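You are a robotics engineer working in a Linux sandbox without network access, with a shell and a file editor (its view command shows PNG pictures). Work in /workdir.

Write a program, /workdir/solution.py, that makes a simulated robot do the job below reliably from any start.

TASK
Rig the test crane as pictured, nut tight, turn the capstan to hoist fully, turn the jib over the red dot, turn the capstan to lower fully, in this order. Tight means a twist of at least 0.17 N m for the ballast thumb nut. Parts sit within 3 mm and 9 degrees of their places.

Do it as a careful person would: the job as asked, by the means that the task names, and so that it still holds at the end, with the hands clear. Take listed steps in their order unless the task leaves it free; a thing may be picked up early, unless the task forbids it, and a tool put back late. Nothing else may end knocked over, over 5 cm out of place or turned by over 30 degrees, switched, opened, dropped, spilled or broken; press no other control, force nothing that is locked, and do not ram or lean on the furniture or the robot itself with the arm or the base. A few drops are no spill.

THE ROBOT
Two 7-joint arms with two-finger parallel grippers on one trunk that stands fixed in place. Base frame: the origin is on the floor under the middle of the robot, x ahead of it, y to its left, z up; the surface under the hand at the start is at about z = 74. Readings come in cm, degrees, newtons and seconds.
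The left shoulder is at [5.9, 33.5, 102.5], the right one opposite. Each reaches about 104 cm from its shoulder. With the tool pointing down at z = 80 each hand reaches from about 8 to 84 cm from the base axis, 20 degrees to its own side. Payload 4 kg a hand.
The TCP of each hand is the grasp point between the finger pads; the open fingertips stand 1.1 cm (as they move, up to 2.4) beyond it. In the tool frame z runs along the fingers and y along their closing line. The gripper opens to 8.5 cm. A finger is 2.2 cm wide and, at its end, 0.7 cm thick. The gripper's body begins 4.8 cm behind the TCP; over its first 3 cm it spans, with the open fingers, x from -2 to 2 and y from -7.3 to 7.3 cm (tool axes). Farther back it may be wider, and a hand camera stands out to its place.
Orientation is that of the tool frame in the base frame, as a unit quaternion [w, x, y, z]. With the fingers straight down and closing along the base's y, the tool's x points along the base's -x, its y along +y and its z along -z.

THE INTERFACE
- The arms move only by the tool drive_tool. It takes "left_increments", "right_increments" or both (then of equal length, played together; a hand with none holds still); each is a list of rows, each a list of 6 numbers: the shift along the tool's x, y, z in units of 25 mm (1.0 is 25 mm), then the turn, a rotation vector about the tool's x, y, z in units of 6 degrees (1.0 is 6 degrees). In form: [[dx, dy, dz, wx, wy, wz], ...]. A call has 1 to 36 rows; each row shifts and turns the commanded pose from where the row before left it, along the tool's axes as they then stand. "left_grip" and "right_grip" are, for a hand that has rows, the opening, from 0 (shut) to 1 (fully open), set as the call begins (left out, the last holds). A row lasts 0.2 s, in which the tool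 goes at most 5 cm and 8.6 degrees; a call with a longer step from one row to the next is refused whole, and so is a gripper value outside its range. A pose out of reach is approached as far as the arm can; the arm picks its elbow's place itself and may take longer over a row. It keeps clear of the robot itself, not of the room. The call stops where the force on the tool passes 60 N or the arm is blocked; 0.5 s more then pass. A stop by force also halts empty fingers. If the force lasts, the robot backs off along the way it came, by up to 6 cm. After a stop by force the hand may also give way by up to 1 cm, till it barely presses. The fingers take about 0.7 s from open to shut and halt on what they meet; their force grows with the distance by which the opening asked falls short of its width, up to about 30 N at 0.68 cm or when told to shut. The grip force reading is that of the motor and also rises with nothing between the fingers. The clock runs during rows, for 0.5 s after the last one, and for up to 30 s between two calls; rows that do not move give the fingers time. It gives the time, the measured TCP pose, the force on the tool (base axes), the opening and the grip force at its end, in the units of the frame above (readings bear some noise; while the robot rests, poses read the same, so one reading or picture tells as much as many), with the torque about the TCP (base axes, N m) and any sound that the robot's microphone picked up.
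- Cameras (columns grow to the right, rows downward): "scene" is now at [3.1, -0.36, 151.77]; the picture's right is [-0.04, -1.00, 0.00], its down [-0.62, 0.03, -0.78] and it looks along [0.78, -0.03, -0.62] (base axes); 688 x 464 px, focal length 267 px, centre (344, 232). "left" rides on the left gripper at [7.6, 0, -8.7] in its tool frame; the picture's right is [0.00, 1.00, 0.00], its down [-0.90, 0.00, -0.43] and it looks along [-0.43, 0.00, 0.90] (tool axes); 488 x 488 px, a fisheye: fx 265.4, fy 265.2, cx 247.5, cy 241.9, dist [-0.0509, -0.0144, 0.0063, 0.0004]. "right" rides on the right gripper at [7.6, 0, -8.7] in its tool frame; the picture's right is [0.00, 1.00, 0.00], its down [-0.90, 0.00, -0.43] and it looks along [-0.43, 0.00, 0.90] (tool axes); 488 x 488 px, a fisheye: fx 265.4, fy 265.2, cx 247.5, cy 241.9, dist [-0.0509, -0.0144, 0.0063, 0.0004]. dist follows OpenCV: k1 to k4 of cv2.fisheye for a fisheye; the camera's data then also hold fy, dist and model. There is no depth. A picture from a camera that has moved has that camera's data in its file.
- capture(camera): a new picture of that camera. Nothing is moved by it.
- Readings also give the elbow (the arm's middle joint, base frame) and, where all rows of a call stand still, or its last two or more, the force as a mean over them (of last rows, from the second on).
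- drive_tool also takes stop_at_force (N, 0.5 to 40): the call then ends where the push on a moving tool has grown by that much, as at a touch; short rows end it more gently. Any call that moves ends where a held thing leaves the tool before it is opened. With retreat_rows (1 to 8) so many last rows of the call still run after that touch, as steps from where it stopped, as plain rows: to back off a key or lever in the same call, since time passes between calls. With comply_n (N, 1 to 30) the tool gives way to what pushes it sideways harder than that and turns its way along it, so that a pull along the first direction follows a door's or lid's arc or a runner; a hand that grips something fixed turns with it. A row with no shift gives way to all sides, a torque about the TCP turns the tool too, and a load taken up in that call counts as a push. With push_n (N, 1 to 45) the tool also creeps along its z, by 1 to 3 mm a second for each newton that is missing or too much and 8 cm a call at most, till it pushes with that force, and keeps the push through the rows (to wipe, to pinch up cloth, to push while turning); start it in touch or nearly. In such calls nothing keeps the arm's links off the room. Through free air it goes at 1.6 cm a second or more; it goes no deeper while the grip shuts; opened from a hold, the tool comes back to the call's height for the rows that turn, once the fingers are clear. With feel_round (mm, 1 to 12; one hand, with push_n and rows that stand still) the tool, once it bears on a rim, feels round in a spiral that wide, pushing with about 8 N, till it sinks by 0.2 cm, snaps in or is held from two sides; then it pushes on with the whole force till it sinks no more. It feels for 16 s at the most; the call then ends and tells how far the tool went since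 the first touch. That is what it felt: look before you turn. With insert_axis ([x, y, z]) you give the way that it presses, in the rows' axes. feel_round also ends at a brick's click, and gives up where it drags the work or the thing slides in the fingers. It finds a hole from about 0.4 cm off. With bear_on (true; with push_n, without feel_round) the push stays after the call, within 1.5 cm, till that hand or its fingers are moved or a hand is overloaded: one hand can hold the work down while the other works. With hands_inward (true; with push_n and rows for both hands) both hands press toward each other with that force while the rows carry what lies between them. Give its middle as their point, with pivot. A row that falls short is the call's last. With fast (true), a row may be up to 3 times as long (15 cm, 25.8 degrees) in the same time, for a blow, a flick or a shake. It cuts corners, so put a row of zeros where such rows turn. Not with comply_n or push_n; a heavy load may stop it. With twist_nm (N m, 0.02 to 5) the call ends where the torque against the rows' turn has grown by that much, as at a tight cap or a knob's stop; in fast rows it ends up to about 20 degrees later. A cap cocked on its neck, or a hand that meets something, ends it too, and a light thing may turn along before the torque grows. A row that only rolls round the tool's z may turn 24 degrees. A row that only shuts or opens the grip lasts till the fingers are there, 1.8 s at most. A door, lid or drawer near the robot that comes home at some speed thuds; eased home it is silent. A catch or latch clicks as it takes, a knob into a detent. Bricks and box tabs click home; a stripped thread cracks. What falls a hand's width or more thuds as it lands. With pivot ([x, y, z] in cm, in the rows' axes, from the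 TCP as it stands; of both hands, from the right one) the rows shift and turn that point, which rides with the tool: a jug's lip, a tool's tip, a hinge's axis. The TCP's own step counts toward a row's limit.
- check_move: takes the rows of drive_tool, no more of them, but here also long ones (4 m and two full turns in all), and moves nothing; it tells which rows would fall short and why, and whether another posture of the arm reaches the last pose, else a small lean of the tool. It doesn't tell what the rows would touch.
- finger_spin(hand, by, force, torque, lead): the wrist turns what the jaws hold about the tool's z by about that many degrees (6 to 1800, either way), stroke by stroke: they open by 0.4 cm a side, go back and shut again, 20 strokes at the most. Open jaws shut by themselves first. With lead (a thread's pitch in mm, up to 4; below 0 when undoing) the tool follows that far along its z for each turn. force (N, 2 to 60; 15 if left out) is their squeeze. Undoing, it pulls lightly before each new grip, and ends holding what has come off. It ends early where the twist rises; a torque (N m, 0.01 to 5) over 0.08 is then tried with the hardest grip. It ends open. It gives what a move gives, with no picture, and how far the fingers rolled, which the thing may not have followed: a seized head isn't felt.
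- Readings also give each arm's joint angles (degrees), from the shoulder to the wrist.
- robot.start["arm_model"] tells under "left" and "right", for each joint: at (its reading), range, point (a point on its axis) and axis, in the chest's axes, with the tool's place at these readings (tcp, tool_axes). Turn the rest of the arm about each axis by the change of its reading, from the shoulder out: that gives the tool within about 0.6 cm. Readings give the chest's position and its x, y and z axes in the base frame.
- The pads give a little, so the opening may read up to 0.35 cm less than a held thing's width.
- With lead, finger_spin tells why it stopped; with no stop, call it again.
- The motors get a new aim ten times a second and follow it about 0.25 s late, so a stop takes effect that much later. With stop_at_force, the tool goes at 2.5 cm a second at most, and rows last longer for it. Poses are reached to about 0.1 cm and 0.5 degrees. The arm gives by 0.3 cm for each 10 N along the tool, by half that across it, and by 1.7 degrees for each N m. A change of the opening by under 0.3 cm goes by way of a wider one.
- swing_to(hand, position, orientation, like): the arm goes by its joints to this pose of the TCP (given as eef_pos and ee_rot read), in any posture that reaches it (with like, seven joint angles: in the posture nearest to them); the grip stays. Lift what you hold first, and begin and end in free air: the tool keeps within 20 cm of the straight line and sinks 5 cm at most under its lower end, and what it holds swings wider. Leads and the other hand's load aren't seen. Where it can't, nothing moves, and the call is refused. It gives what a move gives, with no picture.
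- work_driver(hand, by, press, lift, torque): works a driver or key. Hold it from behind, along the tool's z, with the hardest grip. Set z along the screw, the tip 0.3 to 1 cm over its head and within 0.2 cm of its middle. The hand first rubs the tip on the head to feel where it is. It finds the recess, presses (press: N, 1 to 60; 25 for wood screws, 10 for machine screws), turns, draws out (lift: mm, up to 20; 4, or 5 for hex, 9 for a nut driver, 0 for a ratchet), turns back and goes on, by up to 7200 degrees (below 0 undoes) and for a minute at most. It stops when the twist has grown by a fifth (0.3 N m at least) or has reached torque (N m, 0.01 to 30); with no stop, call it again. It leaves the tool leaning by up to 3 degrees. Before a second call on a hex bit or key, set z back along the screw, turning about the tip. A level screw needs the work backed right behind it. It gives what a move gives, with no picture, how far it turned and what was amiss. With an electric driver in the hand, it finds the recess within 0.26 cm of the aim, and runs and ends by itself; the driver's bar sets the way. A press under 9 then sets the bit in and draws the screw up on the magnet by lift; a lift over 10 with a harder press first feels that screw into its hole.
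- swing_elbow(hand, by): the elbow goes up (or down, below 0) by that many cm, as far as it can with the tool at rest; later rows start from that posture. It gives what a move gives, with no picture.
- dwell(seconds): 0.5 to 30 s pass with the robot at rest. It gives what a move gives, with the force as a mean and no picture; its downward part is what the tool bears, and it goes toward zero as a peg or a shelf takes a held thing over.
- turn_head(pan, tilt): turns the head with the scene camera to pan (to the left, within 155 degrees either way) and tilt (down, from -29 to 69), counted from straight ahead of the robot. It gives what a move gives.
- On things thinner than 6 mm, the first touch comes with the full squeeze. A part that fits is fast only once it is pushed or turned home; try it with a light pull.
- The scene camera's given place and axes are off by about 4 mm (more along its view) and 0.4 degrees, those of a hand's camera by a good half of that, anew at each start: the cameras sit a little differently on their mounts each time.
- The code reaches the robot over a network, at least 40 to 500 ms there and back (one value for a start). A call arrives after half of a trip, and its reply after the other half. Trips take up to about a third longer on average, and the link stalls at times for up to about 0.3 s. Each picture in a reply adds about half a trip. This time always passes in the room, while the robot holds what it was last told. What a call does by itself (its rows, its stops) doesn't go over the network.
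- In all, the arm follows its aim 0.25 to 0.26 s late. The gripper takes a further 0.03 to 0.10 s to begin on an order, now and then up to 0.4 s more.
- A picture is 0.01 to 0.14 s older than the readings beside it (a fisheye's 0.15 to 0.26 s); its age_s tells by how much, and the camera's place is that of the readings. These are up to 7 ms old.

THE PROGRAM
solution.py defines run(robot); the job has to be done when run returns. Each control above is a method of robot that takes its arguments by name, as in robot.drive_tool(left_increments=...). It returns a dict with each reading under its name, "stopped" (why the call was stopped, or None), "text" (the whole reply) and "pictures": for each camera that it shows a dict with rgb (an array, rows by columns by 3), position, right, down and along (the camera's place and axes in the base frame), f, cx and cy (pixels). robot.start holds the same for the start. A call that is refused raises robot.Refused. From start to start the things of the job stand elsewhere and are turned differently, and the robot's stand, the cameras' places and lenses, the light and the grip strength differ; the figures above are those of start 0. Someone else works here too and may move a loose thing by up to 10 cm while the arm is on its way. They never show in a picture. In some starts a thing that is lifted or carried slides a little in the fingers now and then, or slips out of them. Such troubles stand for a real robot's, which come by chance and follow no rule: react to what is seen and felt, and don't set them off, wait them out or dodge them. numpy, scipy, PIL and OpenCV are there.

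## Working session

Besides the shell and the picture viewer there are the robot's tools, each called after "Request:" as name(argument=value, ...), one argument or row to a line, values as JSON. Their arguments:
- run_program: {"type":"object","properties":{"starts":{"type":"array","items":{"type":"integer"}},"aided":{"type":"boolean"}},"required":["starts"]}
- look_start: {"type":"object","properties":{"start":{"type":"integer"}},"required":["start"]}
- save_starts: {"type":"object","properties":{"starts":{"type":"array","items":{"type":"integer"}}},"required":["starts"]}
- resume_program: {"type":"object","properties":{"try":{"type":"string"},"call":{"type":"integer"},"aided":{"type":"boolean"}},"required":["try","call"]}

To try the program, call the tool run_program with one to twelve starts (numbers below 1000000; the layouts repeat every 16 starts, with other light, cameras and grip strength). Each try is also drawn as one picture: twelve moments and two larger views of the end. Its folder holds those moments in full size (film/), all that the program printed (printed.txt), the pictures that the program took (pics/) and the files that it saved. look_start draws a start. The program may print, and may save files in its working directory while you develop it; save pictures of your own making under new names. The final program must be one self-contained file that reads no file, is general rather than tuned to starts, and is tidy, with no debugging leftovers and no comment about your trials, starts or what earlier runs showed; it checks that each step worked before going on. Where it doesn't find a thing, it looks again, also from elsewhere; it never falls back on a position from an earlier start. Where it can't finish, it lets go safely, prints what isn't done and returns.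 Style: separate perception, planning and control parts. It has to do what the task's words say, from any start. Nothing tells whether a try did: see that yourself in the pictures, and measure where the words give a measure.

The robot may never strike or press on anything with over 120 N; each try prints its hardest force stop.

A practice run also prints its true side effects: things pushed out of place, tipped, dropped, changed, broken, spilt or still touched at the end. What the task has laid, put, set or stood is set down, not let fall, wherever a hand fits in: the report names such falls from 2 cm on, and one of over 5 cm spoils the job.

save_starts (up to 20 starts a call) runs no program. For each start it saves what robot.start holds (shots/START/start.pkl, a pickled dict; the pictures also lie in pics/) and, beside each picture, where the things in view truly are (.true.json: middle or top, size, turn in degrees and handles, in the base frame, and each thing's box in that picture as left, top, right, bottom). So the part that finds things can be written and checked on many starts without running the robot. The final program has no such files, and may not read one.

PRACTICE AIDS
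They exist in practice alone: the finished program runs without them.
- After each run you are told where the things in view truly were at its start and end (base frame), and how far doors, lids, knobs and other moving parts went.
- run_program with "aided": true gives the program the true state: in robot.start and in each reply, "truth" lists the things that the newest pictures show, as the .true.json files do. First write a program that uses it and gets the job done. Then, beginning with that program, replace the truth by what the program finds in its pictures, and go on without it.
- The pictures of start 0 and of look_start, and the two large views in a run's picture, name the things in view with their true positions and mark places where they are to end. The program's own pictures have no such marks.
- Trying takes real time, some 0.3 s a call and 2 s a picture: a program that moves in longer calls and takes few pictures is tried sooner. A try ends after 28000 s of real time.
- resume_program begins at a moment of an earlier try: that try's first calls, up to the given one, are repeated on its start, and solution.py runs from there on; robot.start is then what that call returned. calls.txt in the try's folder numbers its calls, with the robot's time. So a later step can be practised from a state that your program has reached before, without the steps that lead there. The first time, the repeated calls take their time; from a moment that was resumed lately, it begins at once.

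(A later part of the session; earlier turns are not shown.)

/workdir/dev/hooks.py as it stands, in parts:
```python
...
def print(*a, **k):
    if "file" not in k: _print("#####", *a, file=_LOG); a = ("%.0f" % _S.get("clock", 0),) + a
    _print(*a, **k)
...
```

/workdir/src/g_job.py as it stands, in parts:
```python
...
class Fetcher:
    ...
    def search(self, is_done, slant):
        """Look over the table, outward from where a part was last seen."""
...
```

View /workdir/runs/025_start415/film.png

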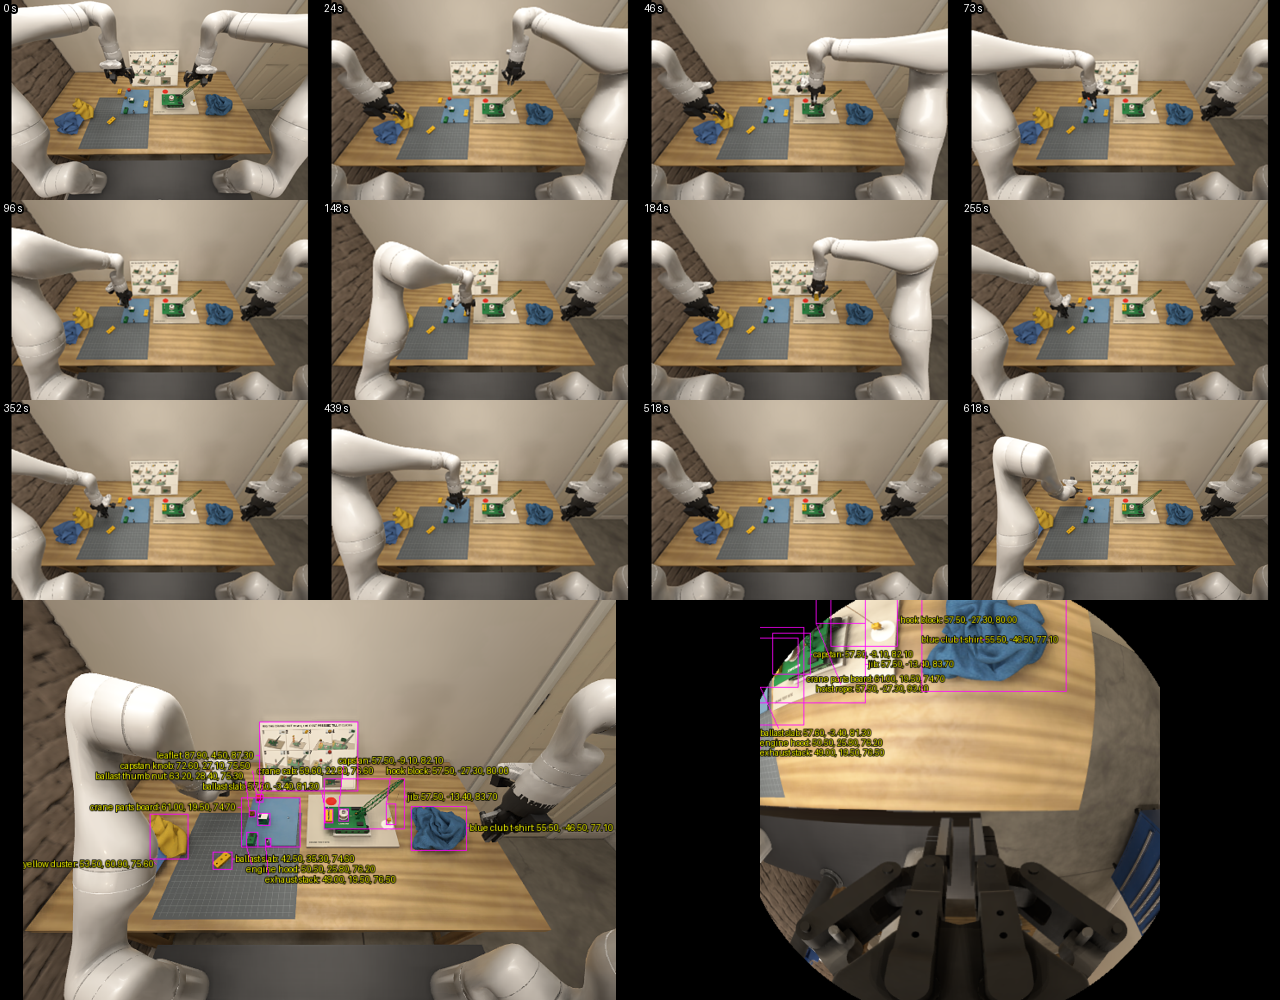

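```bash
cd /workdir && sed -n 110,441p src/e_plan.py
```

```text
def hand(*widths, held=None):
    """What moves with the tool, posed in its frame."""
    shapes = [*(gripper(round(float(width), 1)) for width in widths), WRIST]
    return [Thing(shape, np.eye(4)) for shape in shapes] + ([held] if held else [])


def wrist_of(tool):
    return tool[:3, 3] - WRIST_BACK * tool[:3, 2]


class Limb:
    """What an arm can reach, judged from its lengths with the elbow up."""

    def __init__(self, shoulder):
        self.shoulder = shoulder

    def forearm(self, tool):
        """The forearm's direction, and the distance from shoulder to wrist."""
        reach = wrist_of(tool) - self.shoulder
        span, along = np.linalg.norm(reach), unit(reach)
        elbow_side = Z + 0.25 * np.sign(self.shoulder[1]) * Y
        cosine = np.clip((span ** 2 + FOREARM ** 2 - UPPER_ARM ** 2) / (2 * span * FOREARM), -1, 1)
        return cosine * along - np.sqrt(1 - cosine ** 2) * unit(elbow_side - along * (along @ elbow_side)), span

    def sweep(self, tool):
        """Points along the forearm, wherever the elbow may have drifted to."""
        wrist, forearm = wrist_of(tool), self.forearm(tool)[0]
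        outward = np.sign(self.shoulder[1]) * unit(self.shoulder - wrist)
        fan = np.array([turn(outward * swivel) @ forearm for swivel in range(-50, 71, 15)])
        return np.concatenate([wrist - along * fan for along in steps(2, FOREARM + 2, 4)])

    def easy_yaw(self, tool):
        """The yaw at which the last joint is in the middle of its range."""
        return heading(turn(swing_onto(tool[:3, 2], -Z)) @ self.forearm(tool)[0])

    def station(self, tool):
        return station_of(tool, self.easy_yaw(tool))

    def strain(self, station):
        """How awkward a station is for the arm; inf if it is out of reach."""
        tool = tool_at(station)
        forearm, span = self.forearm(tool)
        bend, roll = angle_between(forearm, tool[:3, 2]), abs(station[5] - self.easy_yaw(tool))
        if not 27 < span < 71.5 or bend > 112 or roll > 166:
            return np.inf
        return float(ramp(span, 66, 71.5) + ramp(span, 34, 27) + 2 * ramp(bend, 35, 10) + ramp(bend, 100, 112)
                     + ramp(roll, 135, 166))


class Room:
    """The space in which one arm moves: all that it must not touch."""

    def __init__(self, world, limb, other_hand, without=None):
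        self.world, self.limb = world, limb
        self.things = [thing for thing in world.fixtures() + world.loose + other_hand if thing is not without]
        cloud = np.concatenate([apply(thing.pose, thing.shape.cloud) for thing in self.things + world.details()])
        self.cloud = cloud[np.argsort(cloud[:, 2])]
        self.tall = cKDTree(cloud[cloud[:, 2] > TABLE + 12])

    def headroom(self, station, load):
        """How far the lowest point of what moves with the tool is above the surface under it."""
        tool = tool_at(station)
        corners = np.concatenate([apply(tool @ thing.pose, thing.shape.corners) for thing in load])
        return float((corners[:, 2] - self.world.ground(corners)).min())

    def is_free(self, station, load, margin, floor=TABLE):
        tool = tool_at(station)
        if wrist_of(tool)[2] < TABLE + 33 and self.tall.query(self.limb.sweep(tool))[0].min() < FOREARM_RADIUS + margin:
            return False
        for thing in load:
            frame = tool @ thing.pose
            lowest = apply(frame, thing.shape.corners)[:, 2].min()
            local = apply(inverse(frame), self.cloud[np.searchsorted(self.cloud[:, 2], lowest - 1.8 * margin):])
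            local = local[thing.shape.bounds.contains(local, margin)]
            if lowest < floor or len(local) and any(part.contains(local, margin).any() for part in thing.shape.solids):
                return False
        return True

    def is_open(self, start, goal, load, margin, floor=TABLE):
        stations = between(start, goal, max(1.0, margin), 6)
        return all(self.is_free(station, load, margin, floor) for station in [goal, start, *stations[:-1]])

    def route(self, start, goal, load, bare):
        """The lowest way up from the start, across with the load, and down to the goal, where only the
        bare hand has to keep clear; None if there is none."""
        for height in np.arange(min(start[2], goal[2]), HIGHEST_TRAVEL, 1.5):
            across = [offset(end, Z * max(0, height - end[2])) for end in (start, goal)]
            if self.is_open(*across, load, CLEARANCE + self.world.doubt, LOWEST_TRAVEL):
                return [*across, goal] if self.is_open(across[1], goal, bare, 0.1) else None
        return None

    def routes(self, start, goal, load, bare):
        """The straight route, and then some by way of a point that the arm reaches with ease."""
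        yield self.route(start, goal, load, bare)
        shoulder = self.limb.shoulder
        for aside, end in itertools.product((0, 25, -25), (start, goal)):
            place = shoulder + 45 * turn(Z * (heading(end[:3] - shoulder) + aside))[:, 0]
            first = self.route(start, np.r_[place[:2], end[2], 0, 0, end[5]], load, [])
            second = first and self.route(first[1], goal, load, bare)
            yield second and first[:2] + second

    def shows(self, eye, target):
        sight = (target - eye)[None]
        return all(thing.blocks(eye, sight)[0] > 0.88 for thing in self.things)


def viewpoints(room, start, load, target, distance, slant, eyes=(), yaw=None):
    """Stations from which the hand's camera sees a target beside the fingers, best first. They keep away
    from the eyes that have looked already; a yaw, if given, is kept to as far as may be."""
    outward = heading(target - room.limb.shoulder)
    tilt_axis = turn(Z * outward) @ -Y
    found = []
    for lean, roll, side in itertools.product((0, 15, 30, 45, 60), range(-150, 151, 30), (-1, 1)):
        across = np.sin(np.radians(slant))
        sight = np.array([-0.64 * across, 0.77 * side * across, np.cos(np.radians(slant))])
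        station = np.r_[0, 0, 0, lean * tilt_axis[:2], outward + roll]
        rotation = tool_at(station)[:3, :3]
        eye = target - distance * rotation @ sight
        station[:3] = eye - rotation @ NOMINAL_MOUNT[:3, 3]
        if all(np.linalg.norm(eye - old) > 0.5 * distance for old in eyes):
            effort = np.linalg.norm(station[:3] - start[:3]) / 50 + abs(station[5] - start[5]) / 150
            cost = (room.limb.strain(station) + lean / 30 + 2 * ramp(angle_between(eye - target, Z), slant, 0)
                    + (effort if yaw is None else abs(station[5] - yaw) / 20))
            found.append((cost, station, eye))
    for cost, station, eye in sorted(found, key=lambda entry: entry[0]):
        if (np.isfinite(cost) and room.shows(eye, target)
                and room.is_free(station, load, CLEARANCE + room.world.doubt, LOWEST_TRAVEL)):
            yield station


@dataclass
class Grasp:
    """A hold on a lying part: the station, the part in the tool's frame, its width between the pads, the
    opening with which the fingers come down, and the stations to pass before the part is lifted."""
    station: np.ndarray
    held: Thing
    width: float
    opening: float
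    way_out: list
    cost: float


def squared(part):
    """The same part; if it is round, with its x level."""
    if part.shape.period or not 3 < part.tilt < 177:
        return part
    axis = part.pose[:3, 2]
    level = unit(np.cross(Z, axis))
    return Thing(part.shape, pose(part.pose[:3, 3], np.array([level, np.cross(axis, level), axis]).T))


def way_out(room, station, width, held):
    """Stations that bring the hand and the part it has taken from under whatever hangs over them, or None.
    At first, the part may brush what it lay against."""
    def is_open(start, goal, margin):
        return room.is_open(start, goal, hand(width), 0.05) and room.is_open(start, goal, [held], margin, 0)

    def can_rise(start, margin):
        return is_open(offset(start, 1.6 * Z), offset(start, 11 * Z), margin)

    if can_rise(station, 0.2):
        return []
    raised = offset(station, 0.4 * Z)
    for distance, direction in itertools.product((2, 4, 6), ring(12)):
        clear = offset(raised, distance * direction)
        if can_rise(clear, 0.5) and is_open(raised, clear, -0.25):
            return [raised, clear]
    return [] if can_rise(station, -0.25) else None


def grasps(options, room, wider=0.0):
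    """Those holds that touch nothing else, best first. An option is a part as the fingers will hold it, the
    tool's pose in its frame and the width between the pads."""
    found = []
    for part, frame, width in options:
        tool = part.pose @ frame
        if angle_between(tool[:3, 2], -Z) > MOST_LEAN or abs(tool[2, 1]) > 0.45:
            continue
        station = room.limb.station(tool)
        cost = room.limb.strain(station) + (lean_of(station) / 45) ** 2 + 2 * abs(frame[2, 1])
        overlap = -GRIPS[part.shape].depth * tool[2, 2] + PAD_HALF_WIDTH * abs(tool[2, 0])
        for spare, tightness in ((2.2, 0), (1.4, 0.4), (0.8, 1.2)) if np.isfinite(cost) else ():
            opening = min(FULL_OPENING, width + spare + wider)
            lift = max(0, 0.15 - room.headroom(station, hand(opening, width)))
            lifted = offset(station, Z * lift)
            if (lift < overlap and room.is_free(lifted, hand(width), 0.1)
                    and room.is_open(backed(lifted, 4), lifted, hand(opening), 0.1)):
                held = Thing(part.shape, inverse(tool_at(lifted)) @ part.pose)
                out = way_out(room, lifted, width, held)
                if out is not None:
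                    found.append(Grasp(lifted, held, width, opening, out, cost + tightness + 2 * lift + 0.2 * len(out)))
                break
    return sorted(found, key=lambda grasp: grasp.cost)


def fitting_options(part, fitting):
    """The holds from which an upright part can be fitted: one for each way round in which it is the same."""
    plumb = part.moved(np.r_[0, 0, 0, swing_onto(part.pose[:3, 2], Z)])
    return [(Thing(part.shape, plumb.pose @ pose(rotation=turn(Z * yaw))), *grip_frame(part.shape, fitting.yaw))
            for yaw in range(0, 360, part.shape.period or 30)]


def side_options(part, spacing, pitches):
    """Holds across a part, with yaws that far apart and with these pitches."""
    return [(part, *grip_frame(part.shape, yaw, pitch)) for yaw in range(0, 360, spacing) for pitch in pitches]


def relay_options(part):
    """Every hold by which a part can be moved. The hood, with its peg, has no two flat ends."""
    part = squared(part)
    ends = itertools.product(range(0, 360, 15), (-1, 1)) if part.shape is not HOOD else ()
    return [*side_options(part, 90 if part.shape.period else 30, range(-180, 180, 10)),
            *((part, *end_grip_frame(part.shape, yaw, way_round)) for yaw, way_round in ends)]


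def cramped_options(options, skews):
    """Holds for tight places: off the part's middle, and askew by these rolls and yaws, which the closing
    fingers take out by turning the part."""
    for (part, frame, width), side, (roll, yaw) in itertools.product(options, (-1, 0, 1), skews):
        tool = part.pose @ frame
        if tool[2, 2] < 0:
            along = unit(np.cross(Z, tool[:3, 1]))
            shift = side * (1.5 if part.shape.period else 0.6) * along
            around = pose(part.middle + shift)
            skew = nudged(around, np.r_[0, 0, 0, roll * along + yaw * Z]) @ inverse(around)
            yield Thing(part.shape, skew @ part.pose), inverse(part.pose) @ shifted(tool, shift), width


def relay_holds(part, room):
    """Lists of holds by which a part can be moved: the plain ones, and then ever more cramped ones."""
    options = relay_options(part)
    yield grasps(options, room)
    yield grasps(cramped_options(options, [(0, 0)]), room)
    yield grasps(cramped_options(options, [(-8, 0), (8, 0)]), room)
    yield grasps(cramped_options(options, itertools.product((-8, 0, 8), (-15, 15))), room, 0.5)


def next_strain(part, fitting, limb):
    """How awkward it is for an arm to take a part for its fitting or, if it lies, to stand it up."""
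    if 45 < part.tilt < 135:
        options = side_options(squared(part), 90, (-45, 45))
    elif part.shape.period:
        options = fitting_options(part, fitting)
    else:
        return 0.0
    tools = [twin.pose @ frame for twin, frame, _ in options]
    return min([5] + [limb.strain(limb.station(tool)) for tool in tools if tool[2, 2] < -0.5])


def stages(world, moved=None):
    """Free spots of the bare table in front of the site, which both hands reach. Those by the part that is
    to be moved come last."""
    spots = [apply(world.site.pose, (u, SITE.bounds.low[1] - gap, -DECK_HEIGHT))
             for gap, u in ((9, -12), (9, -3), (9, -21), (15, -8), (15, -17), (9, 6))]
    spots = [spot for spot in spots if (world.ground(spot + grid(5, 2.5)) == TABLE).all()
             and all(level_distance(spot, part.middle) > 8 for part in world.loose if part is not moved)]
    return sorted(spots, key=lambda spot: bool(moved) and level_distance(spot, moved.middle) < 8)


def ways_up(held):
    """Lists of the directions in a held part that may point up once it is set down: for it to stand upright,
    to lie on its side, and to rest in any way at all."""
    shape, (_, closing, fingers) = held.shape, held.pose[:3, :3]
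    side = unit(np.cross(Z, closing)) if abs(closing[2]) < 0.7 else fingers
    side = np.eye(3)[np.abs(side).argmax()] if shape.period else side
    if shape is SLAB:
        return [Z, -Z], [side, -side], [*shape.rests, *-shape.rests]
    return [Z], [side, -side], shape.rests


def placings(held, width, room, spots, ups, ease):
    """Ways to set a held part down on one of the spots with one of these directions up; best first. Each is
    its cost, the station and the part as it will lie. ease rates the part so placed for the next hold."""
    limb, found = room.limb, []
    for up in (up for up in ups if angle_between(held.pose[:3, :3] @ up, -Z) <= MOST_LEAN):
        for (rank, spot), yaw in itertools.product(enumerate(spots[:3]), range(0, 360, 30)):
            part = Thing(held.shape, laid(held.shape, turn(Z * yaw) @ turn(swing_onto(up, Z)), spot + Z, spot, TABLE))
            station = limb.station(part.pose @ inverse(held.pose))
            cost = limb.strain(station) + (lean_of(station) / 45) ** 2 + 0.2 * rank
            if np.isfinite(cost):
                roll = abs(station[5] - limb.easy_yaw(tool_at(station)))
                found.append((cost + roll / 300 + ease(part), station, part))
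    for cost, station, part in sorted(found, key=lambda entry: entry[0]):
        drop = max(0, 0.05 - room.headroom(station, hand(width)))
        if np.isfinite(cost) and drop < 0.45 and room.is_free(offset(station, Z), hand(width + 1.5), 0.5):
            yield cost + 3 * drop, offset(station, Z * drop), part


def ways_to_let_go(held, width, room, start):
    """Stations at which to set a held part down so that it rests, or else just as it is held."""
    spots = stages(room.world)
    for ups in ways_up(held):
        options = placings(held, width, room, spots, ups, lambda _: 0)
        yield from (station for _, station, _ in itertools.islice(options, 8))
    for station in (np.r_[spot[:2], start[2:]] for spot in spots):
        yield offset(station, -Z * room.headroom(station, hand(width, held=held)))


def relays(part, room, spots, ease):
    """Pairs of a hold and a placing that bring a part to a spot, best first: upright if that can be done
    in one go, else on its side, else as it lies."""
    for holds in relay_holds(part, room):
        for choice in range(3):
            found = []
            for grasp in holds:
                placing = next(placings(grasp.held, grasp.width, room, spots, ways_up(grasp.held)[choice], ease), None)
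                if placing:
                    found.append((grasp.cost + placing[0], grasp, placing[1]))
                if len(found) == 12:
                    break
            yield from (entry[1:] for entry in sorted(found, key=lambda entry: entry[0]))


def by_plumb(start, goal):
    """For two stations that lean, one over the goal at which the tool is plumb. On a way through it the
    wrist unbends just as it has bent, and isn't turned inside out."""
    if min(lean_of(start), lean_of(goal)) < 15:
        return []
    return [np.r_[goal[:2], TABLE + 11, 0, 0, (start[5] + goal[5]) / 2]]


def hops():
    """Small level shifts, nearest first, with which a part feels for its peg."""
    return np.concatenate([radius * ring(count) for radius, count in ((0, 1), (0.1, 6), (0.2, 12))])


def search_cells(world):
    """Middles of the squares into which the table round the site and the board is cut for a search."""
    board = apply(inverse(world.site.pose), world.board.middle)
    return [apply(world.site.pose, (u, v, 1 - DECK_HEIGHT))
            for u in np.arange(11, board[0] - 28, -14) for v in np.arange(-22, 21, 14)]
```

```bash
cd /workdir && grep -n "^LEAFLET" -B3 -A10 src/b_shapes.py; python3 - <<'E'
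import re,glob
for f in sorted(glob.glob('runs/0[12]*_start*/log.txt')):
    if int(f[5:8])<19: continue
    L=[]; 
    for l in open(f):
        if 'fitting the' in l: break
        m=re.search(r'refind crane (\[.*?\]).*ERR (\[.*?\])',l)
        if m: piv=[a-b for a,b in zip(eval(m[1]),eval(m[2]))]
        if 'turn_head' in l: L.append('|')
        if 'calibrate' in l and '>>' not in L: L.append('>>')
        m=re.search(r'refind leaflet (\[.*?\]) yaw (\S+).*score (\S+) col (\S+) rim (\S+)',l)
        if m:
            p=eval(m[1])
            if float(m[3])>0 or float(m[5])>0.3 or '>>' in L: L.append('(%.1f,%.1f,%.0f s%.0f c%s r%s)'%(p[0]-piv[0],p[1]-piv[1],float(m[2]),float(m[3]),m[4][1:],m[5][1:]))
    print(f[14:-8],' '.join(L))
E
```

```text
288-BOARD = Shape("parts board", [Box((-12.5, -10.5, 0), (12.5, 10.5, 0.6), "blue")], 0.6, "blue", period=180)
289-BOARD_PINS = Shape("pin on the board, whichever way round it lies",
290-                   [Cylinder(0.25 * side, -6.5 * side, 0.6, 1.4, 0.45) for side in (-1, 1)], 0.3)
291:LEAFLET = Shape("leaflet", [
292-    Placed(pose((-9.65, 0, 0), turn(Y * 28)), Box((0, -21, 0), (0.05, 21, 30.0), "print")),
293-], 1.0, "print")
294-
295-SLAB = Shape("ballast slab", [
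296-    Box((-1.5, -2.9, 0), (1.5, 2.9, 1.2), "yellow"),
297-    *(Cylinder(0, y, -0.01, 1.21, radius) for y, radius in ((-2, 0.29), (0, 0.34), (2, 0.29))),
298-], 0.22, "yellow", rests=(Z, X, Y), period=180)
299-NUT = Shape("thumb nut", [
300-    Cylinder(0, 0, 0.55, 1.5, 1.2, "brass"),
301-    Cylinder(0, 0, 0, 0.55, 0.6, "brass"),
160 | (30.2,25.7,-0 s1482 c.89 r.87) (45.1,24.3,-180 s755 c.93 r.35) >> (29.3,26.6,0 s1694 c.72 r.87)
161 | (29.0,24.3,3 s1605 c.97 r.79) (44.3,23.8,-178 s843 c.99 r.35) (-8.1,25.5,62 s137 c.74 r.06) (-6.0,27.3,25 s141 c.71 r.06) (-62.5,-21.6,-143 s-10 c.48 r.40) (-51.9,-23.0,0 s-20 c.36 r.34) >> (27.7,23.2,2 s1750 c.72 r.89)
162 | (30.3,18.7,-0 s1772 c.96 r.96) (44.5,18.0,180 s854 c.99 r.35) (1.1,41.2,-179 s134 c.47 r.42) >> (29.5,18.9,-1 s1556 c.66 r.88)
167 | (32.3,18.4,2 s1579 c.96 r.79) (48.0,18.4,-178 s818 c.99 r.31) (-51.4,-17.9,0 s126 c.31 r.48) >> (30.1,17.3,0 s1443 c.70 r.77)
168 | (41.5,23.1,-2 s844 c.89 r.29) (42.5,17.1,179 s706 c.98 r.27) (-36.5,21.5,180 s-149 c.40 r.31) (-44.4,69.8,180 s-4 c.37 r.47) (-57.8,72.4,8 s28 c.60 r.34) >> (-55.3,73.4,4 s-384 c.25 r.17)
169 | (26.4,13.4,2 s1751 c.97 r.93) (40.6,14.9,-178 s745 c.99 r.31) (-14.2,32.5,-0 s242 c.62 r.24) (-9.4,28.8,40 s164 c.71 r.09) (32.4,56.5,-164 s-242 c.36 r.37) >> (27.1,10.0,2 s502 c.77 r.42)
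170 | (30.8,14.3,2 s1494 c.97 r.70) (28.5,14.7,-164 s360 c.97 r.29) (-51.6,-14.1,0 s134 c.34 r.45) (-57.4,-19.1,-161 s53 c.57 r.48) (35.7,58.0,-164 s-280 c.36 r.34) >> (28.5,13.5,2 s1221 c.66 r.76)
171 | (30.9,16.6,-0 s1700 c.96 r.90) (45.7,17.5,-180 s915 c.98 r.41) (-8.7,28.9,37 s12 c.63 r.10) (37.2,59.3,-172 s-223 c.35 r.40) >> (29.5,16.1,0 s1112 c.59 r.80)
172 | (27.7,18.2,-0 s1745 c.95 r.96) (41.9,17.9,180 s737 c.98 r.28) (-51.0,50.8,0 s265 c.37 r.69) (-50.4,-18.8,0 s229 c.34 r.59) (-54.1,-21.9,-158 s56 c.55 r.55) >> (27.6,17.2,-1 s1076 c.69 r.69)
173 | (27.5,16.8,-1 s1772 c.97 r.95) (37.7,15.4,166 s530 c.97 r.31) (-18.3,31.0,13 s12 c.55 r.19) (-25.1,49.2,-123 s-57 c.40 r.39) (12.4,55.5,-155 s-200 c.29 r.37) >> (28.3,15.3,-2 s1348 c.74 r.77)
174 | (29.6,21.6,1 s1706 c.94 r.95) (42.7,20.4,-175 s726 c.98 r.33) (-51.9,59.6,-0 s140 c.34 r.58) (-58.5,54.1,123 s-73 c.34 r.52) >> (29.4,19.9,1 s1053 c.72 r.58)
175 | (28.6,16.8,2 s1418 c.92 r.74) (43.8,16.7,-178 s672 c.96 r.24) (-17.5,12.9,180 s-56 c.56 r.34) >> (28.2,16.2,2 s853 c.62 r.70)
168 | (27.3,19.2,-1 s1390 c.94 r.68) (42.5,16.9,179 s709 c.98 r.28) (-56.5,68.2,5 s18 c.49 r.31) >> (26.4,18.7,-1 s1179 c.70 r.70)
173 | (27.5,16.8,-1 s1781 c.97 r.95) (38.1,15.4,167 s540 c.97 r.32) (12.2,55.6,-155 s-207 c.29 r.37) (-18.5,31.2,13 s12 c.55 r.19) (-25.0,49.2,-123 s-64 c.41 r.38) >> (28.2,16.2,-2 s1573 c.74 r.89)
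204 | (44.8,16.0,179 s623 c.92 r.26) (41.7,21.8,-1 s587 c.81 r.23) | (41.1,21.7,-0 s612 c.83 r.21) (43.4,18.0,-176 s524 c.91 r.26) | (30.9,18.4,-0 s1212 c.85 r.71) (45.0,20.3,180 s683 c.91 r.31) >> (27.4,18.2,-1 s1156 c.67 r.74)
205 | (29.1,15.9,-2 s1704 c.96 r.92) (40.1,14.2,166 s570 c.97 r.31) (1.0,37.5,179 s146 c.38 r.45) (32.5,58.4,-157 s-312 c.35 r.33) >> (28.3,15.3,-2 s1613 c.72 r.81)
211 | (27.2,20.0,1 s1776 c.97 r.96) (41.6,22.1,-179 s816 c.99 r.34) (-14.4,27.0,91 s236 c.70 r.35) (-10.1,23.6,40 s72 c.70 r.05) >> (27.2,20.0,1 s1446 c.62 r.87)
212 | (30.1,22.7,-3 s1675 c.95 r.90) (44.7,22.0,177 s713 c.98 r.26) (-15.2,34.4,5 s246 c.63 r.23) (-16.5,29.2,94 s31 c.75 r.13) >> (29.0,22.3,-2 s1436 c.69 r.82)
214 | (28.3,19.6,-0 s1667 c.93 r.94) (42.3,21.4,180 s784 c.97 r.35) >> (28.7,19.1,-0 s1297 c.62 r.85)
296 | (40.2,22.9,-4 s797 c.86 r.32) (41.7,19.4,179 s623 c.95 r.22) >> (37.6,20.5,-1 s-66 c.62 r.16)
297 | (26.7,14.4,3 s1613 c.91 r.94) (40.9,15.9,-177 s706 c.95 r.30) >> (26.8,13.0,2 s1188 c.72 r.73)
298 | (29.2,14.2,1 s1592 c.92 r.91) (43.9,15.8,-178 s846 c.95 r.40) >> (28.3,14.4,1 s1671 c.71 r.90)
299 | (30.2,16.1,0 s1550 c.97 r.75) (44.0,17.4,-175 s743 c.99 r.37) (-16.8,32.8,15 s78 c.58 r.18) (-60.9,76.2,8 s62 c.60 r.39) >> (29.4,16.9,0 s1511 c.66 r.88)
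300 | (27.0,18.8,-1 s1679 c.94 r.94) (40.9,18.2,179 s721 c.97 r.29) (-50.9,57.8,0 s202 c.36 r.66) (-44.9,62.1,-180 s5 c.34 r.56) >> (27.4,18.2,-1 s1287 c.68 r.85)
301 | (29.2,15.8,0 s1638 c.97 r.82) (45.0,17.3,179 s825 c.99 r.34) (-17.3,31.4,5 s193 c.59 r.23) (-59.0,-22.0,-159 s108 c.63 r.61) >> (28.2,15.2,-2 s1565 c.75 r.77)
302 | (30.9,22.4,1 s1696 c.97 r.88) (24.9,23.0,172 s414 c.96 r.31) (-51.9,-22.0,-0 s21 c.35 r.37) (-58.4,-20.9,-159 s24 c.53 r.43) (-51.8,59.8,-0 s206 c.40 r.60) (-58.0,47.3,125 s-48 c.37 r.48) >> (29.2,22.0,1 s1771 c.68 r.89)
303 | (28.9,17.8,1 s1660 c.94 r.92) (42.2,20.2,-174 s579 c.98 r.26) (-25.5,14.8,178 s-113 c.30 r.32) >> (28.0,17.0,1 s1092 c.63 r.82)
304 | (30.1,26.7,0 s1711 c.94 r.96) (44.2,26.1,180 s845 c.98 r.37) >> (29.5,26.6,0 s1637 c.73 r.85)
305 | (27.3,23.5,2 s1524 c.94 r.80) (40.8,22.8,-178 s880 c.98 r.41) >> (27.8,23.3,2 s1723 c.69 r.88)
306 | (29.8,19.6,-1 s1787 c.97 r.97) (44.0,18.5,179 s841 c.99 r.36) (-52.3,52.8,-0 s174 c.35 r.62) (-57.9,50.7,163 s105 c.60 r.68) >> (29.5,18.9,-1 s1612 c.74 r.88)
311 | (30.8,18.5,0 s1656 c.93 r.94) (45.3,17.9,-180 s788 c.97 r.31) (-25.6,11.2,176 s-99 c.28 r.32) (-22.5,14.3,-129 s-104 c.45 r.31) >> (30.1,17.3,0 s1383 c.71 r.76)
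307 | (28.4,20.1,1 s1664 c.95 r.90) (41.3,21.8,-171 s688 c.98 r.31) (-19.8,26.9,90 s100 c.56 r.34) >> (27.2,19.0,1 s1320 c.67 r.72)
308 | (29.7,22.5,-2 s1643 c.93 r.92) (44.1,21.9,178 s741 c.96 r.30) >> (28.9,22.2,-3 s1441 c.66 r.87)
309 | (28.3,16.9,2 s1756 c.97 r.94) (21.8,15.6,-177 s356 c.95 r.21) (22.8,58.4,-169 s-230 c.34 r.39) >> (28.0,17.8,2 s1646 c.68 r.88)
310 | (29.2,18.9,1 s1737 c.97 r.92) (43.7,20.4,-179 s800 c.99 r.34) (-11.4,25.5,-1 s332 c.62 r.25) (-16.6,26.9,90 s73 c.69 r.31) (30.8,61.2,-162 s-219 c.39 r.35) (14.9,56.0,173 s14 c.30 r.38) >> (28.7,18.3,0 s1502 c.73 r.79)
322 | (30.2,19.1,-0 s1679 c.93 r.94) (44.8,18.7,179 s822 c.97 r.34) >> (29.5,18.9,-1 s1368 c.61 r.88)
327 | (32.0,18.5,1 s1523 c.95 r.76) (47.3,18.2,-179 s844 c.98 r.33) (-15.2,9.5,4 s194 c.57 r.26) (-58.8,67.3,122 s-40 c.40 r.45) (-60.1,61.0,8 s77 c.43 r.44) >> (30.0,17.4,0 s1526 c.74 r.75)
328 | (26.6,19.1,-1 s1680 c.97 r.88) (40.4,18.8,-178 s651 c.99 r.26) (-51.4,56.5,-6 s10 c.46 r.29) (-49.3,62.3,162 s24 c.47 r.49) >> (26.4,18.7,-0 s1113 c.68 r.75)
329 | (26.6,14.4,1 s1674 c.94 r.93) (40.2,15.5,-174 s654 c.98 r.31) (-21.8,12.8,-180 s113 c.37 r.50) >> (26.5,13.9,2 s1080 c.62 r.79)
330 | (30.0,14.7,1 s1561 c.92 r.87) (44.8,16.2,-179 s862 c.96 r.40) >> (28.3,14.3,1 s1554 c.71 r.88)
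331 | (30.1,17.6,0 s1759 c.96 r.95) (44.7,18.6,-179 s914 c.99 r.42) (-22.4,21.6,165 s-70 c.48 r.34) (-1.3,44.0,172 s103 c.46 r.53) >> (29.6,15.9,0 s1408 c.69 r.79)
333 | (29.6,16.0,-2 s1602 c.94 r.86) (44.5,15.3,178 s831 c.97 r.35) (-51.9,59.8,-0 s95 c.35 r.49) (-58.5,-37.9,125 s20 c.50 r.44) >> (28.2,16.2,-2 s1672 c.70 r.89)
335 | (29.0,16.8,0 s1657 c.95 r.88) (43.7,16.6,180 s777 c.98 r.31) (-11.7,12.5,-2 s354 c.59 r.34) (-16.7,13.7,180 s-32 c.74 r.34) (-50.0,46.4,-1 s199 c.34 r.49) (-57.2,60.9,124 s-46 c.44 r.36) >> (28.2,16.2,2 s1115 c.72 r.68)
400 | (30.1,26.0,-0 s1718 c.95 r.94) (44.7,25.7,-180 s848 c.98 r.35) (-22.7,13.1,165 s-120 c.32 r.31) >> (29.3,26.6,0 s1615 c.70 r.87)
401 | (28.6,23.3,2 s1638 c.95 r.88) (43.4,23.8,-178 s828 c.98 r.34) (-58.6,-39.5,124 s19 c.51 r.43) (-58.5,-24.0,-160 s-62 c.41 r.38) (-44.6,70.3,-180 s-32 c.28 r.47) >> (27.9,23.3,1 s1523 c.69 r.79)
402 | (29.3,19.3,-0 s1768 c.96 r.96) (35.3,20.2,-158 s493 c.98 r.31) >> (29.6,18.2,-0 s1582 c.74 r.80)
403 | (28.1,20.0,1 s1699 c.96 r.91) (42.8,22.7,-179 s832 c.98 r.36) (-60.9,73.2,5 s26 c.53 r.32) >> (27.2,19.9,1 s1886 c.75 r.86)
404 | (29.7,22.6,-2 s1492 c.94 r.77) (44.8,23.6,178 s742 c.97 r.30) (-52.2,-33.8,47 s10 c.28 r.51) (-50.4,-28.8,0 s148 c.40 r.57) >> (28.9,21.4,-2 s1418 c.70 r.78)
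405 | (28.8,18.8,1 s1432 c.93 r.73) (44.3,19.8,-178 s854 c.97 r.38) (-38.4,16.8,-180 s-149 c.34 r.32) >> (28.0,17.8,2 s1690 c.70 r.87)
406 | (27.4,18.9,-0 s1546 c.91 r.88) (41.4,20.8,180 s723 c.95 r.32) >> (29.0,19.1,0 s1006 c.69 r.75)
407 | (30.1,18.5,0 s1585 c.89 r.96) (44.3,18.2,-180 s761 c.94 r.33) >> (30.1,17.4,0 s1373 c.74 r.77)
408 | (25.9,18.5,-1 s1749 c.96 r.94) (39.8,18.2,180 s720 c.99 r.28) >> (26.2,18.7,-1 s1247 c.67 r.80)
412 | (27.8,18.1,-1 s1718 c.95 r.95) (41.9,17.5,180 s713 c.98 r.28) (-21.6,21.0,180 s-25 c.48 r.38) (-13.5,13.9,-2 s248 c.58 r.29) (0.8,37.7,-177 s27 c.42 r.48) >> (27.4,18.2,-1 s1528 c.72 r.88)
414 | (29.8,21.6,1 s1684 c.95 r.91) (44.6,20.5,-179 s839 c.98 r.36) (-16.2,14.7,4 s233 c.60 r.22) (0.9,41.3,180 s168 c.39 r.46) (-15.3,39.4,-8 s112 c.53 r.31) >> (29.3,22.0,1 s1631 c.70 r.88)
415 | (34.5,16.2,2 s861 c.96 r.16) (42.1,17.2,-179 s696 c.97 r.26) (-21.6,19.9,177 s-32 c.32 r.37) >> (-21.6,16.9,-179 s-901 c.29 r.18)
```

```bash
cd /workdir && sed -n 1,298p src/c_vision.py
```

```text
# =============================================================================
# Perception: pictures, and the fitting of shapes to them.
# =============================================================================

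MAP_SPACING = 0.2
FAINTEST_SPOT = 0.05


def ramp(value, zero, one):
    return np.clip((value - zero) / (one - zero), 0, 1)


def colour_evidence(rgb):
    """For each colour of the shapes, how much each pixel speaks for it (above 0) or against it."""
    image = cv2.GaussianBlur(rgb.astype(np.float32), (0, 0), 0.6) + 2
    red, green, blue = image.transpose(2, 0, 1)
    light = image.mean(2)
    hue, warmth = (green - blue) / np.maximum(red - blue, 1), (red - blue) / red
    pallor = image.min(2) / image.max(2)
    around = cv2.medianBlur(light.clip(0, 255).astype(np.uint8), 41) + np.float32(2)
    filled = cv2.morphologyEx(light, cv2.MORPH_CLOSE, cv2.getStructuringElement(cv2.MORPH_ELLIPSE, (17, 17)))
    contrast = cv2.GaussianBlur(np.abs(light - cv2.GaussianBlur(light, (0, 0), 1.5)), (0, 0), 1.5) / light
    yellow = ramp(hue + warmth, 1.13, 1.27) * ramp(warmth, 0.12, 0.2) * ramp(hue, 0.4, 0.5) * ramp(hue, 1.25, 1.1)
    greenness = ramp((green - np.maximum(red, blue)) / (green + 6), 0.03, 0.13)
    blueness = (blue - red) / (blue + 10)
    cast = np.median(blueness[(pallor > 0.6) & (light > 20) & (light < 240)])
    least = image.min(2)
    whiter = least / (cv2.medianBlur(least.clip(0, 255).astype(np.uint8), 101) + np.float32(2))
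    bright = ramp(pallor, 0.6, 0.75) * ramp(whiter, 1.15, 1.45) * ramp(light, 100, 140)
    paper = cv2.dilate(ramp(pallor, 0.6, 0.7) * ramp(light, 110, 150), np.ones((3, 3)))
    return {
        "yellow": 2 * yellow - 1,
        "brass": 2 * np.maximum(yellow, 0.7 * ramp(light, 215, 240)) - 1,
        "red": 2 * ramp(hue, 0.35, 0.2) * ramp((red - green) / (red + 10), 0.25, 0.4) - 1,
        "green": 2 * greenness - 1,
        "not green": 1.5 - 2.5 * greenness,
        "blue": 2 * ramp(blueness - cast, 0.22, 0.33) - 1,
        "white": ramp(pallor, 0.55, 0.7) * ramp(light / around, 0.9, 1.3) * 1.5 - 0.5 - greenness,
        "roof": 2 * cv2.morphologyEx(bright, cv2.MORPH_OPEN, np.ones((5, 5))) - 1,
        "black": 2 * ramp(light / around, 0.88, 0.6) * ramp(pallor, 0.3, 0.5) - 1,
        "speck": 3 * ramp(light / filled, 0.8, 0.55) * ramp(pallor, 0.35, 0.55) - 1,
        "bore": 24 * ramp(light / filled, 0.8, 0.55) - 12,
        "dim": ramp(light / around, 1.0, 0.8) - 0.5 - greenness - yellow,
        "striped": 3.5 * ramp(contrast, 0.01, 0.06) - 0.3,
        "print": 1.5 * paper * cv2.dilate(ramp(contrast, 0.03, 0.08), np.ones((15, 15))) - 0.5,
    }


def edge_evidence(image):
    """The edge through each pixel, as a vector at twice the angle of its normal and at most 1 long."""
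    soft = cv2.GaussianBlur(image, (0, 0), 0.7)
    dx, dy = cv2.Sobel(soft, -1, 1, 0, scale=1 / 8), cv2.Sobel(soft, -1, 0, 1, scale=1 / 8)
    energy = (dx * dx + dy * dy).sum(2)
    return np.stack([(dx * dx - dy * dy).sum(2), 2 * (dx * dy).sum(2)]) / (energy + 0.03 ** 2)


def spot_evidence(image):
    """How much each pixel is the middle of a small dark spot; a dark line doesn't count."""
    def at_scale(blur):
        light = cv2.GaussianBlur(np.log(image.mean(2) + 0.06), (0, 0), blur)
        xx, yy, xy = (cv2.Sobel(light, -1, *order, scale=0.3 * blur ** 2) for order in ((2, 0), (0, 2), (1, 1)))
        return (xx + yy) / 2 - np.hypot((xx - yy) / 2, xy)

    return (at_scale(2.0) + at_scale(3.2)) / 2


def lookup(image, pixels, blend=cv2.INTER_LINEAR):
    pixels = np.asarray(pixels, np.float32)
    return cv2.remap(image, pixels[..., 0], pixels[..., 1], blend, borderMode=cv2.BORDER_REPLICATE)


@dataclass
class Mount:
    """Where a camera sits on what carries it."""
    frame: np.ndarray


class View:
    """A picture and the pose of the camera's carrier; width is the opening of the fingers in it."""

    def __init__(self, picture, carrier, mount, width=None):
        self.carrier, self.mount = carrier, mount
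        self.focal = np.array([picture["f"], picture.get("fy", picture["f"])])
        self.centre = np.array([picture["cx"], picture["cy"]])
        self.fisheye = picture["dist"] if picture.get("model") == "fisheye" else None
        self.image = picture["rgb"].astype(np.float32) / 255
        self.colours = colour_evidence(picture["rgb"])
        self.edges, self.spots = edge_evidence(self.image), spot_evidence(self.image)
        self.in_front = [] if width is None else [Thing(gripper(round(width, 1)), carrier)]

    @property
    def frame(self):
        return self.carrier @ self.mount.frame

    @property
    def eye(self):
        return self.frame[:3, 3]

    def project(self, points):
        frame = self.frame
        x, y, z = np.moveaxis((points - frame[:3, 3]) @ frame[:3, :3], -1, 0)
        if self.fisheye is None:
            scale = 1 / np.maximum(z, 1e-3)
        else:
            radial = np.sqrt(x * x + y * y) + 1e-9
            angle = np.minimum(np.arctan2(radial, z), 1.3)
            scale = angle * np.polyval([*self.fisheye[::-1], 1], angle * angle) / radial
        return self.centre + self.focal * np.stack([x * scale, y * scale], -1)

    def linearise(self, points):
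        """The points' pixels, and how these move for each cm along the base's axes."""
        pixels = self.project(points + 0.01 * np.eye(4, 3)[:, None])
        return pixels[3], 100 * (pixels[:3] - pixels[3]).transpose(1, 0, 2)

    def sees(self, points, things=()):
        """Which of the points lie in the picture, hidden neither by the hand nor by the things."""
        pixels = self.project(points)
        seen = ((pixels > 4) & (pixels < np.array(self.image.shape[1::-1]) - 5)).all(-1)
        if self.fisheye is not None:
            seen &= np.linalg.norm(pixels - self.centre, axis=-1) < 0.95 * self.focal[0]
        offsets = points - self.eye
        offsets = offsets - 0.08 * unit(offsets)
        for thing in [*self.in_front, *things]:
            if seen.any():
                seen[seen] = thing.blocks(self.eye, offsets[seen]) > 1
        return seen

    def eyes(self, poses):
        return np.einsum("kji,kj->ki", poses[:, :3, :3], self.eye - poses[:, :3, 3])

    def outline(self, shape, poses, others):
        """The edge points that show of a shape in each of the poses: which pose, the point, its pixel,
        how that moves, the edge's normal in the picture and whether it is a rim."""
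        which, edge, rim = shape.outline(self.eyes(poses))
        points, tangents = np.einsum("nij,nkj->kni", poses[which, :3, :3], shape.edges[edge, :2])
        points = points + poses[which, :3, 3]
        seen = self.sees(points, others)
        pixels, moves = self.linearise(points[seen])
        along = unit(np.einsum("ni,nij->nj", tangents[seen], moves))
        return which[seen], points[seen], pixels, moves, along[:, ::-1] * (-1, 1), rim[seen]

    def find_edges(self, pixels, normals, reach):
        """How far along its normal the best edge lies from each pixel, and how strong it is."""
        offsets = np.arange(-reach - 1, reach + 1.01, 0.5)
        lines = pixels[:, None] + offsets[:, None] * normals[:, None]
        beside = normals[:, None, ::-1] * (-1, 1)
        profiles = np.mean([lookup(self.image, lines + k * beside, cv2.INTER_CUBIC) for k in (-1, 0, 1)], 0)
        slope = 2 * np.linalg.norm(ndimage.gaussian_filter1d(profiles, 1.0, 1, order=1, mode="nearest"), axis=-1)
        before, here, after = slope[:, :-2], slope[:, 1:-1], slope[:, 2:]
        merit = ((here >= before) & (here > after)) * here * np.exp(-(offsets[1:-1] / reach) ** 2)
        best = np.arange(len(pixels)), merit.argmax(1)
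        fraction = (before - after)[best] / np.minimum((before - 2 * here + after)[best], -1e-9) / 2
        return offsets[1:-1][best[1]] + fraction.clip(-1, 1) / 2, here[best] * (merit[best] > 0)


def gather(image, pixels, moves, offsets):
    """The image's values at each pixel (rows) once its point is shifted by each offset (columns)."""
    columns, rows = (np.float32(pixels[:, axis, None]) + np.float32(moves[:, :, axis]) @ np.float32(offsets.T)
                     for axis in (0, 1))
    pieces = [cv2.remap(image, columns[i:i + 30000], rows[i:i + 30000], cv2.INTER_LINEAR)
              for i in range(0, len(rows), 30000)]
    return np.concatenate(pieces) if pieces else rows


def rate(shape, poses, view, others, offsets):
    """The evidence for a shape in each of the poses (rows), shifted by each of the offsets (columns).
    Also, for the first of them, what was found and what was sought of its colour, rim and area."""
    def total(which, weights, values):
        return np.float32((which == np.arange(len(poses))[:, None]) * weights) @ values

    which, patch, areas = shape.faces(view.eyes(poses))
    points = np.einsum("nij,nj->ni", poses[which, :3, :3], shape.patches[patch, 0]) + poses[which, :3, 3]
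    seen = view.sees(points, others)
    scores, tally = np.zeros((len(poses), len(offsets))), np.zeros((3, 2))
    tally[2] = areas[seen].sum(), areas.sum()
    for colour in set(shape.colours[patch[seen]]) - {""}:
        mine = seen & (shape.colours[patch] == colour)
        found = total(which[mine], areas[mine], gather(view.colours[colour], *view.linearise(points[mine]), offsets))
        scores += found
        if colour in shape.cues:
            tally[0] += (found[0, 0] + areas[mine].sum()) / 2, areas[mine].sum()
    which, _, pixels, moves, normals, rim = view.outline(shape, poses, others)
    doubled = normals[:, 0] ** 2 - normals[:, 1] ** 2, 2 * normals.prod(1)
    edges = sum(gather(image, pixels, moves, offsets) * np.float32(part[:, None])
                for image, part in zip(view.edges, doubled))
    tally[1] = edges[rim, 0].sum(), rim.sum()
    weight = 0.3 * shape.radius * shape.spacing
    return scores + total(which, weight, edges - np.float32(0.1 + 0.3 * rim[:, None])), tally


@dataclass
class Match:
    """How well pictures bear out a thing: a score, and the shares found of its colour, rim and area."""
    thing: Thing
    score: float
    colour: float
    rim: float
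    shown: float


def judge(thing, views, others):
    scores, tallies = zip(*(rate(thing.shape, thing.pose[None], view, others, np.zeros((1, 3))) for view in views))
    found, sought = np.sum(tallies, 0).T
    return Match(thing, float(np.sum(scores)), *(found / (sought + 1e-6)))


def slack(shift, height, tilt, yaw):
    """How far a pose may be off, as standard deviations along and about the base's axes."""
    return np.array([shift, shift, height, tilt, tilt, yaw], float)


def adjust(things, slacks, views, others, reaches, mount=None, axes=np.eye(3)):
    """Shift and turn the things, and the mount if one is given, till their outlines lie on the edges
    in the views. reaches says how far off edges are looked for in each round (pixels)."""
    count = len(things) + (mount is not None)
    spread = np.concatenate([*slacks, *([slack(0.3, 0.3, 0.5, 0.5)] if mount else [])])
    gone, six_axes = np.zeros(6 * count), np.kron(np.eye(2), axes)
    for reach in reaches:
        slopes, gaps, weights = [np.zeros((0, 6 * count))], [np.zeros(0)], [np.zeros(0)]
        for view, (index, thing) in itertools.product(views, enumerate(things)):
            rest = [*others, *things[:index], *things[index + 1:]]
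            _, points, pixels, moves, normals, rim = view.outline(thing.shape, thing.pose[None], rest)
            if not len(points):
                continue
            gap, strength = view.find_edges(pixels, normals, reach)
            pull = np.einsum("nij,nj->ni", moves, normals)
            slope = np.zeros((len(points), count, 6))
            slope[:, index] = np.c_[pull, np.radians(np.cross(points - thing.middle, pull))] @ six_axes
            if mount is not None:
                slope[:, -1] = -np.c_[pull, np.radians(np.cross(points - view.eye, pull))] \
                    @ np.kron(np.eye(2), view.carrier[:3, :3])
            slopes.append(slope.reshape(len(points), -1))
            gaps.append(gap)
            weights.append(ramp(strength, 0.006, 0.04) * np.where(rim, 1.0, 0.4))
        slope, gap, weight = map(np.concatenate, (slopes, gaps, weights))
        change = np.zeros(6 * count)
        for _ in range(8):
            trust = weight / (1 + ((gap - slope @ change) / (reach / 5)) ** 2)
            change = np.linalg.solve(slope.T @ (slope * trust[:, None]) + np.diag(spread ** -2),
                                     slope.T @ (trust * gap) - gone / spread ** 2)
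        gone += change
        things = [thing.moved(six_axes @ part) for thing, part in zip(things, change.reshape(-1, 6))]
        if mount is not None:
            mount.frame = nudged(mount.frame, change[-6:])
    return things


def grid(span, spacing):
    """Level offsets that cover a square."""
    ticks = np.arange(-round(span / spacing), round(span / spacing) + 1) * spacing
    return np.stack(np.meshgrid(ticks, ticks, 0.0, indexing="ij"), -1).reshape(-1, 3)


def slide(shape, poses, view, others, span):
    """Each of the poses shifted level, within a span, to where the view bears it out best; and the scores."""
    poses = np.array(poses)
    for spacing in (max(span / 5, shape.spacing), shape.spacing / 2):
        offsets = grid(span, spacing)
        scores, _ = rate(shape, poses, view, others, offsets)
        poses[:, :3, 3] += offsets[scores.argmax(1)]
        span = 0.6 * spacing
    return poses, scores.max(1)


def unexplained(view, points, known):
    """Which of the points show in the view with no known thing in front of them or behind them."""
    free = view.sees(points)
    for thing in known:
        free[free] = np.isinf(thing.blocks(view.eye, points[free] - view.eye))
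    return free


def level_map(view, image, centre, span, height):
    """A square of points on a level at that height, and the image's values at them."""
    points = grid(span, MAP_SPACING) + (centre[0], centre[1], height)
    side = round(np.sqrt(len(points)))
    return points, lookup(image, view.project(points).reshape(side, side, 2))


def blobs(view, colour, centre, span, height, known):
    """Middles and areas of the unexplained patches of a colour, as they fall on a level; largest first."""
    points, values = level_map(view, view.colours[colour], centre, span + 5, height)
    marked = values > 0
    marked[marked] = unexplained(view, points[marked.ravel()], known)
    marked = ndimage.binary_opening(marked, np.ones((2, 2)))
    labels = (ndimage.label(ndimage.binary_dilation(marked, np.ones((3, 3))))[0] * marked).ravel()
    counts = np.bincount(labels)
    sums = np.stack([np.bincount(labels, column) for column in points.T], -1)
    found = [(sums[i] / counts[i], counts[i] * MAP_SPACING ** 2) for i in np.argsort(-counts) if i and counts[i]]
    return [(spot, area) for spot, area in found if np.abs(spot[:2] - centre[:2]).max() < span]


def is_witness(view, point, first):
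    """Whether a view is near enough to a point, and far enough round from the first, to tell how far off it is."""
    return np.linalg.norm(view.eye - point) < 42 and angle_between(view.eye - point, first.eye - point) > 12
```

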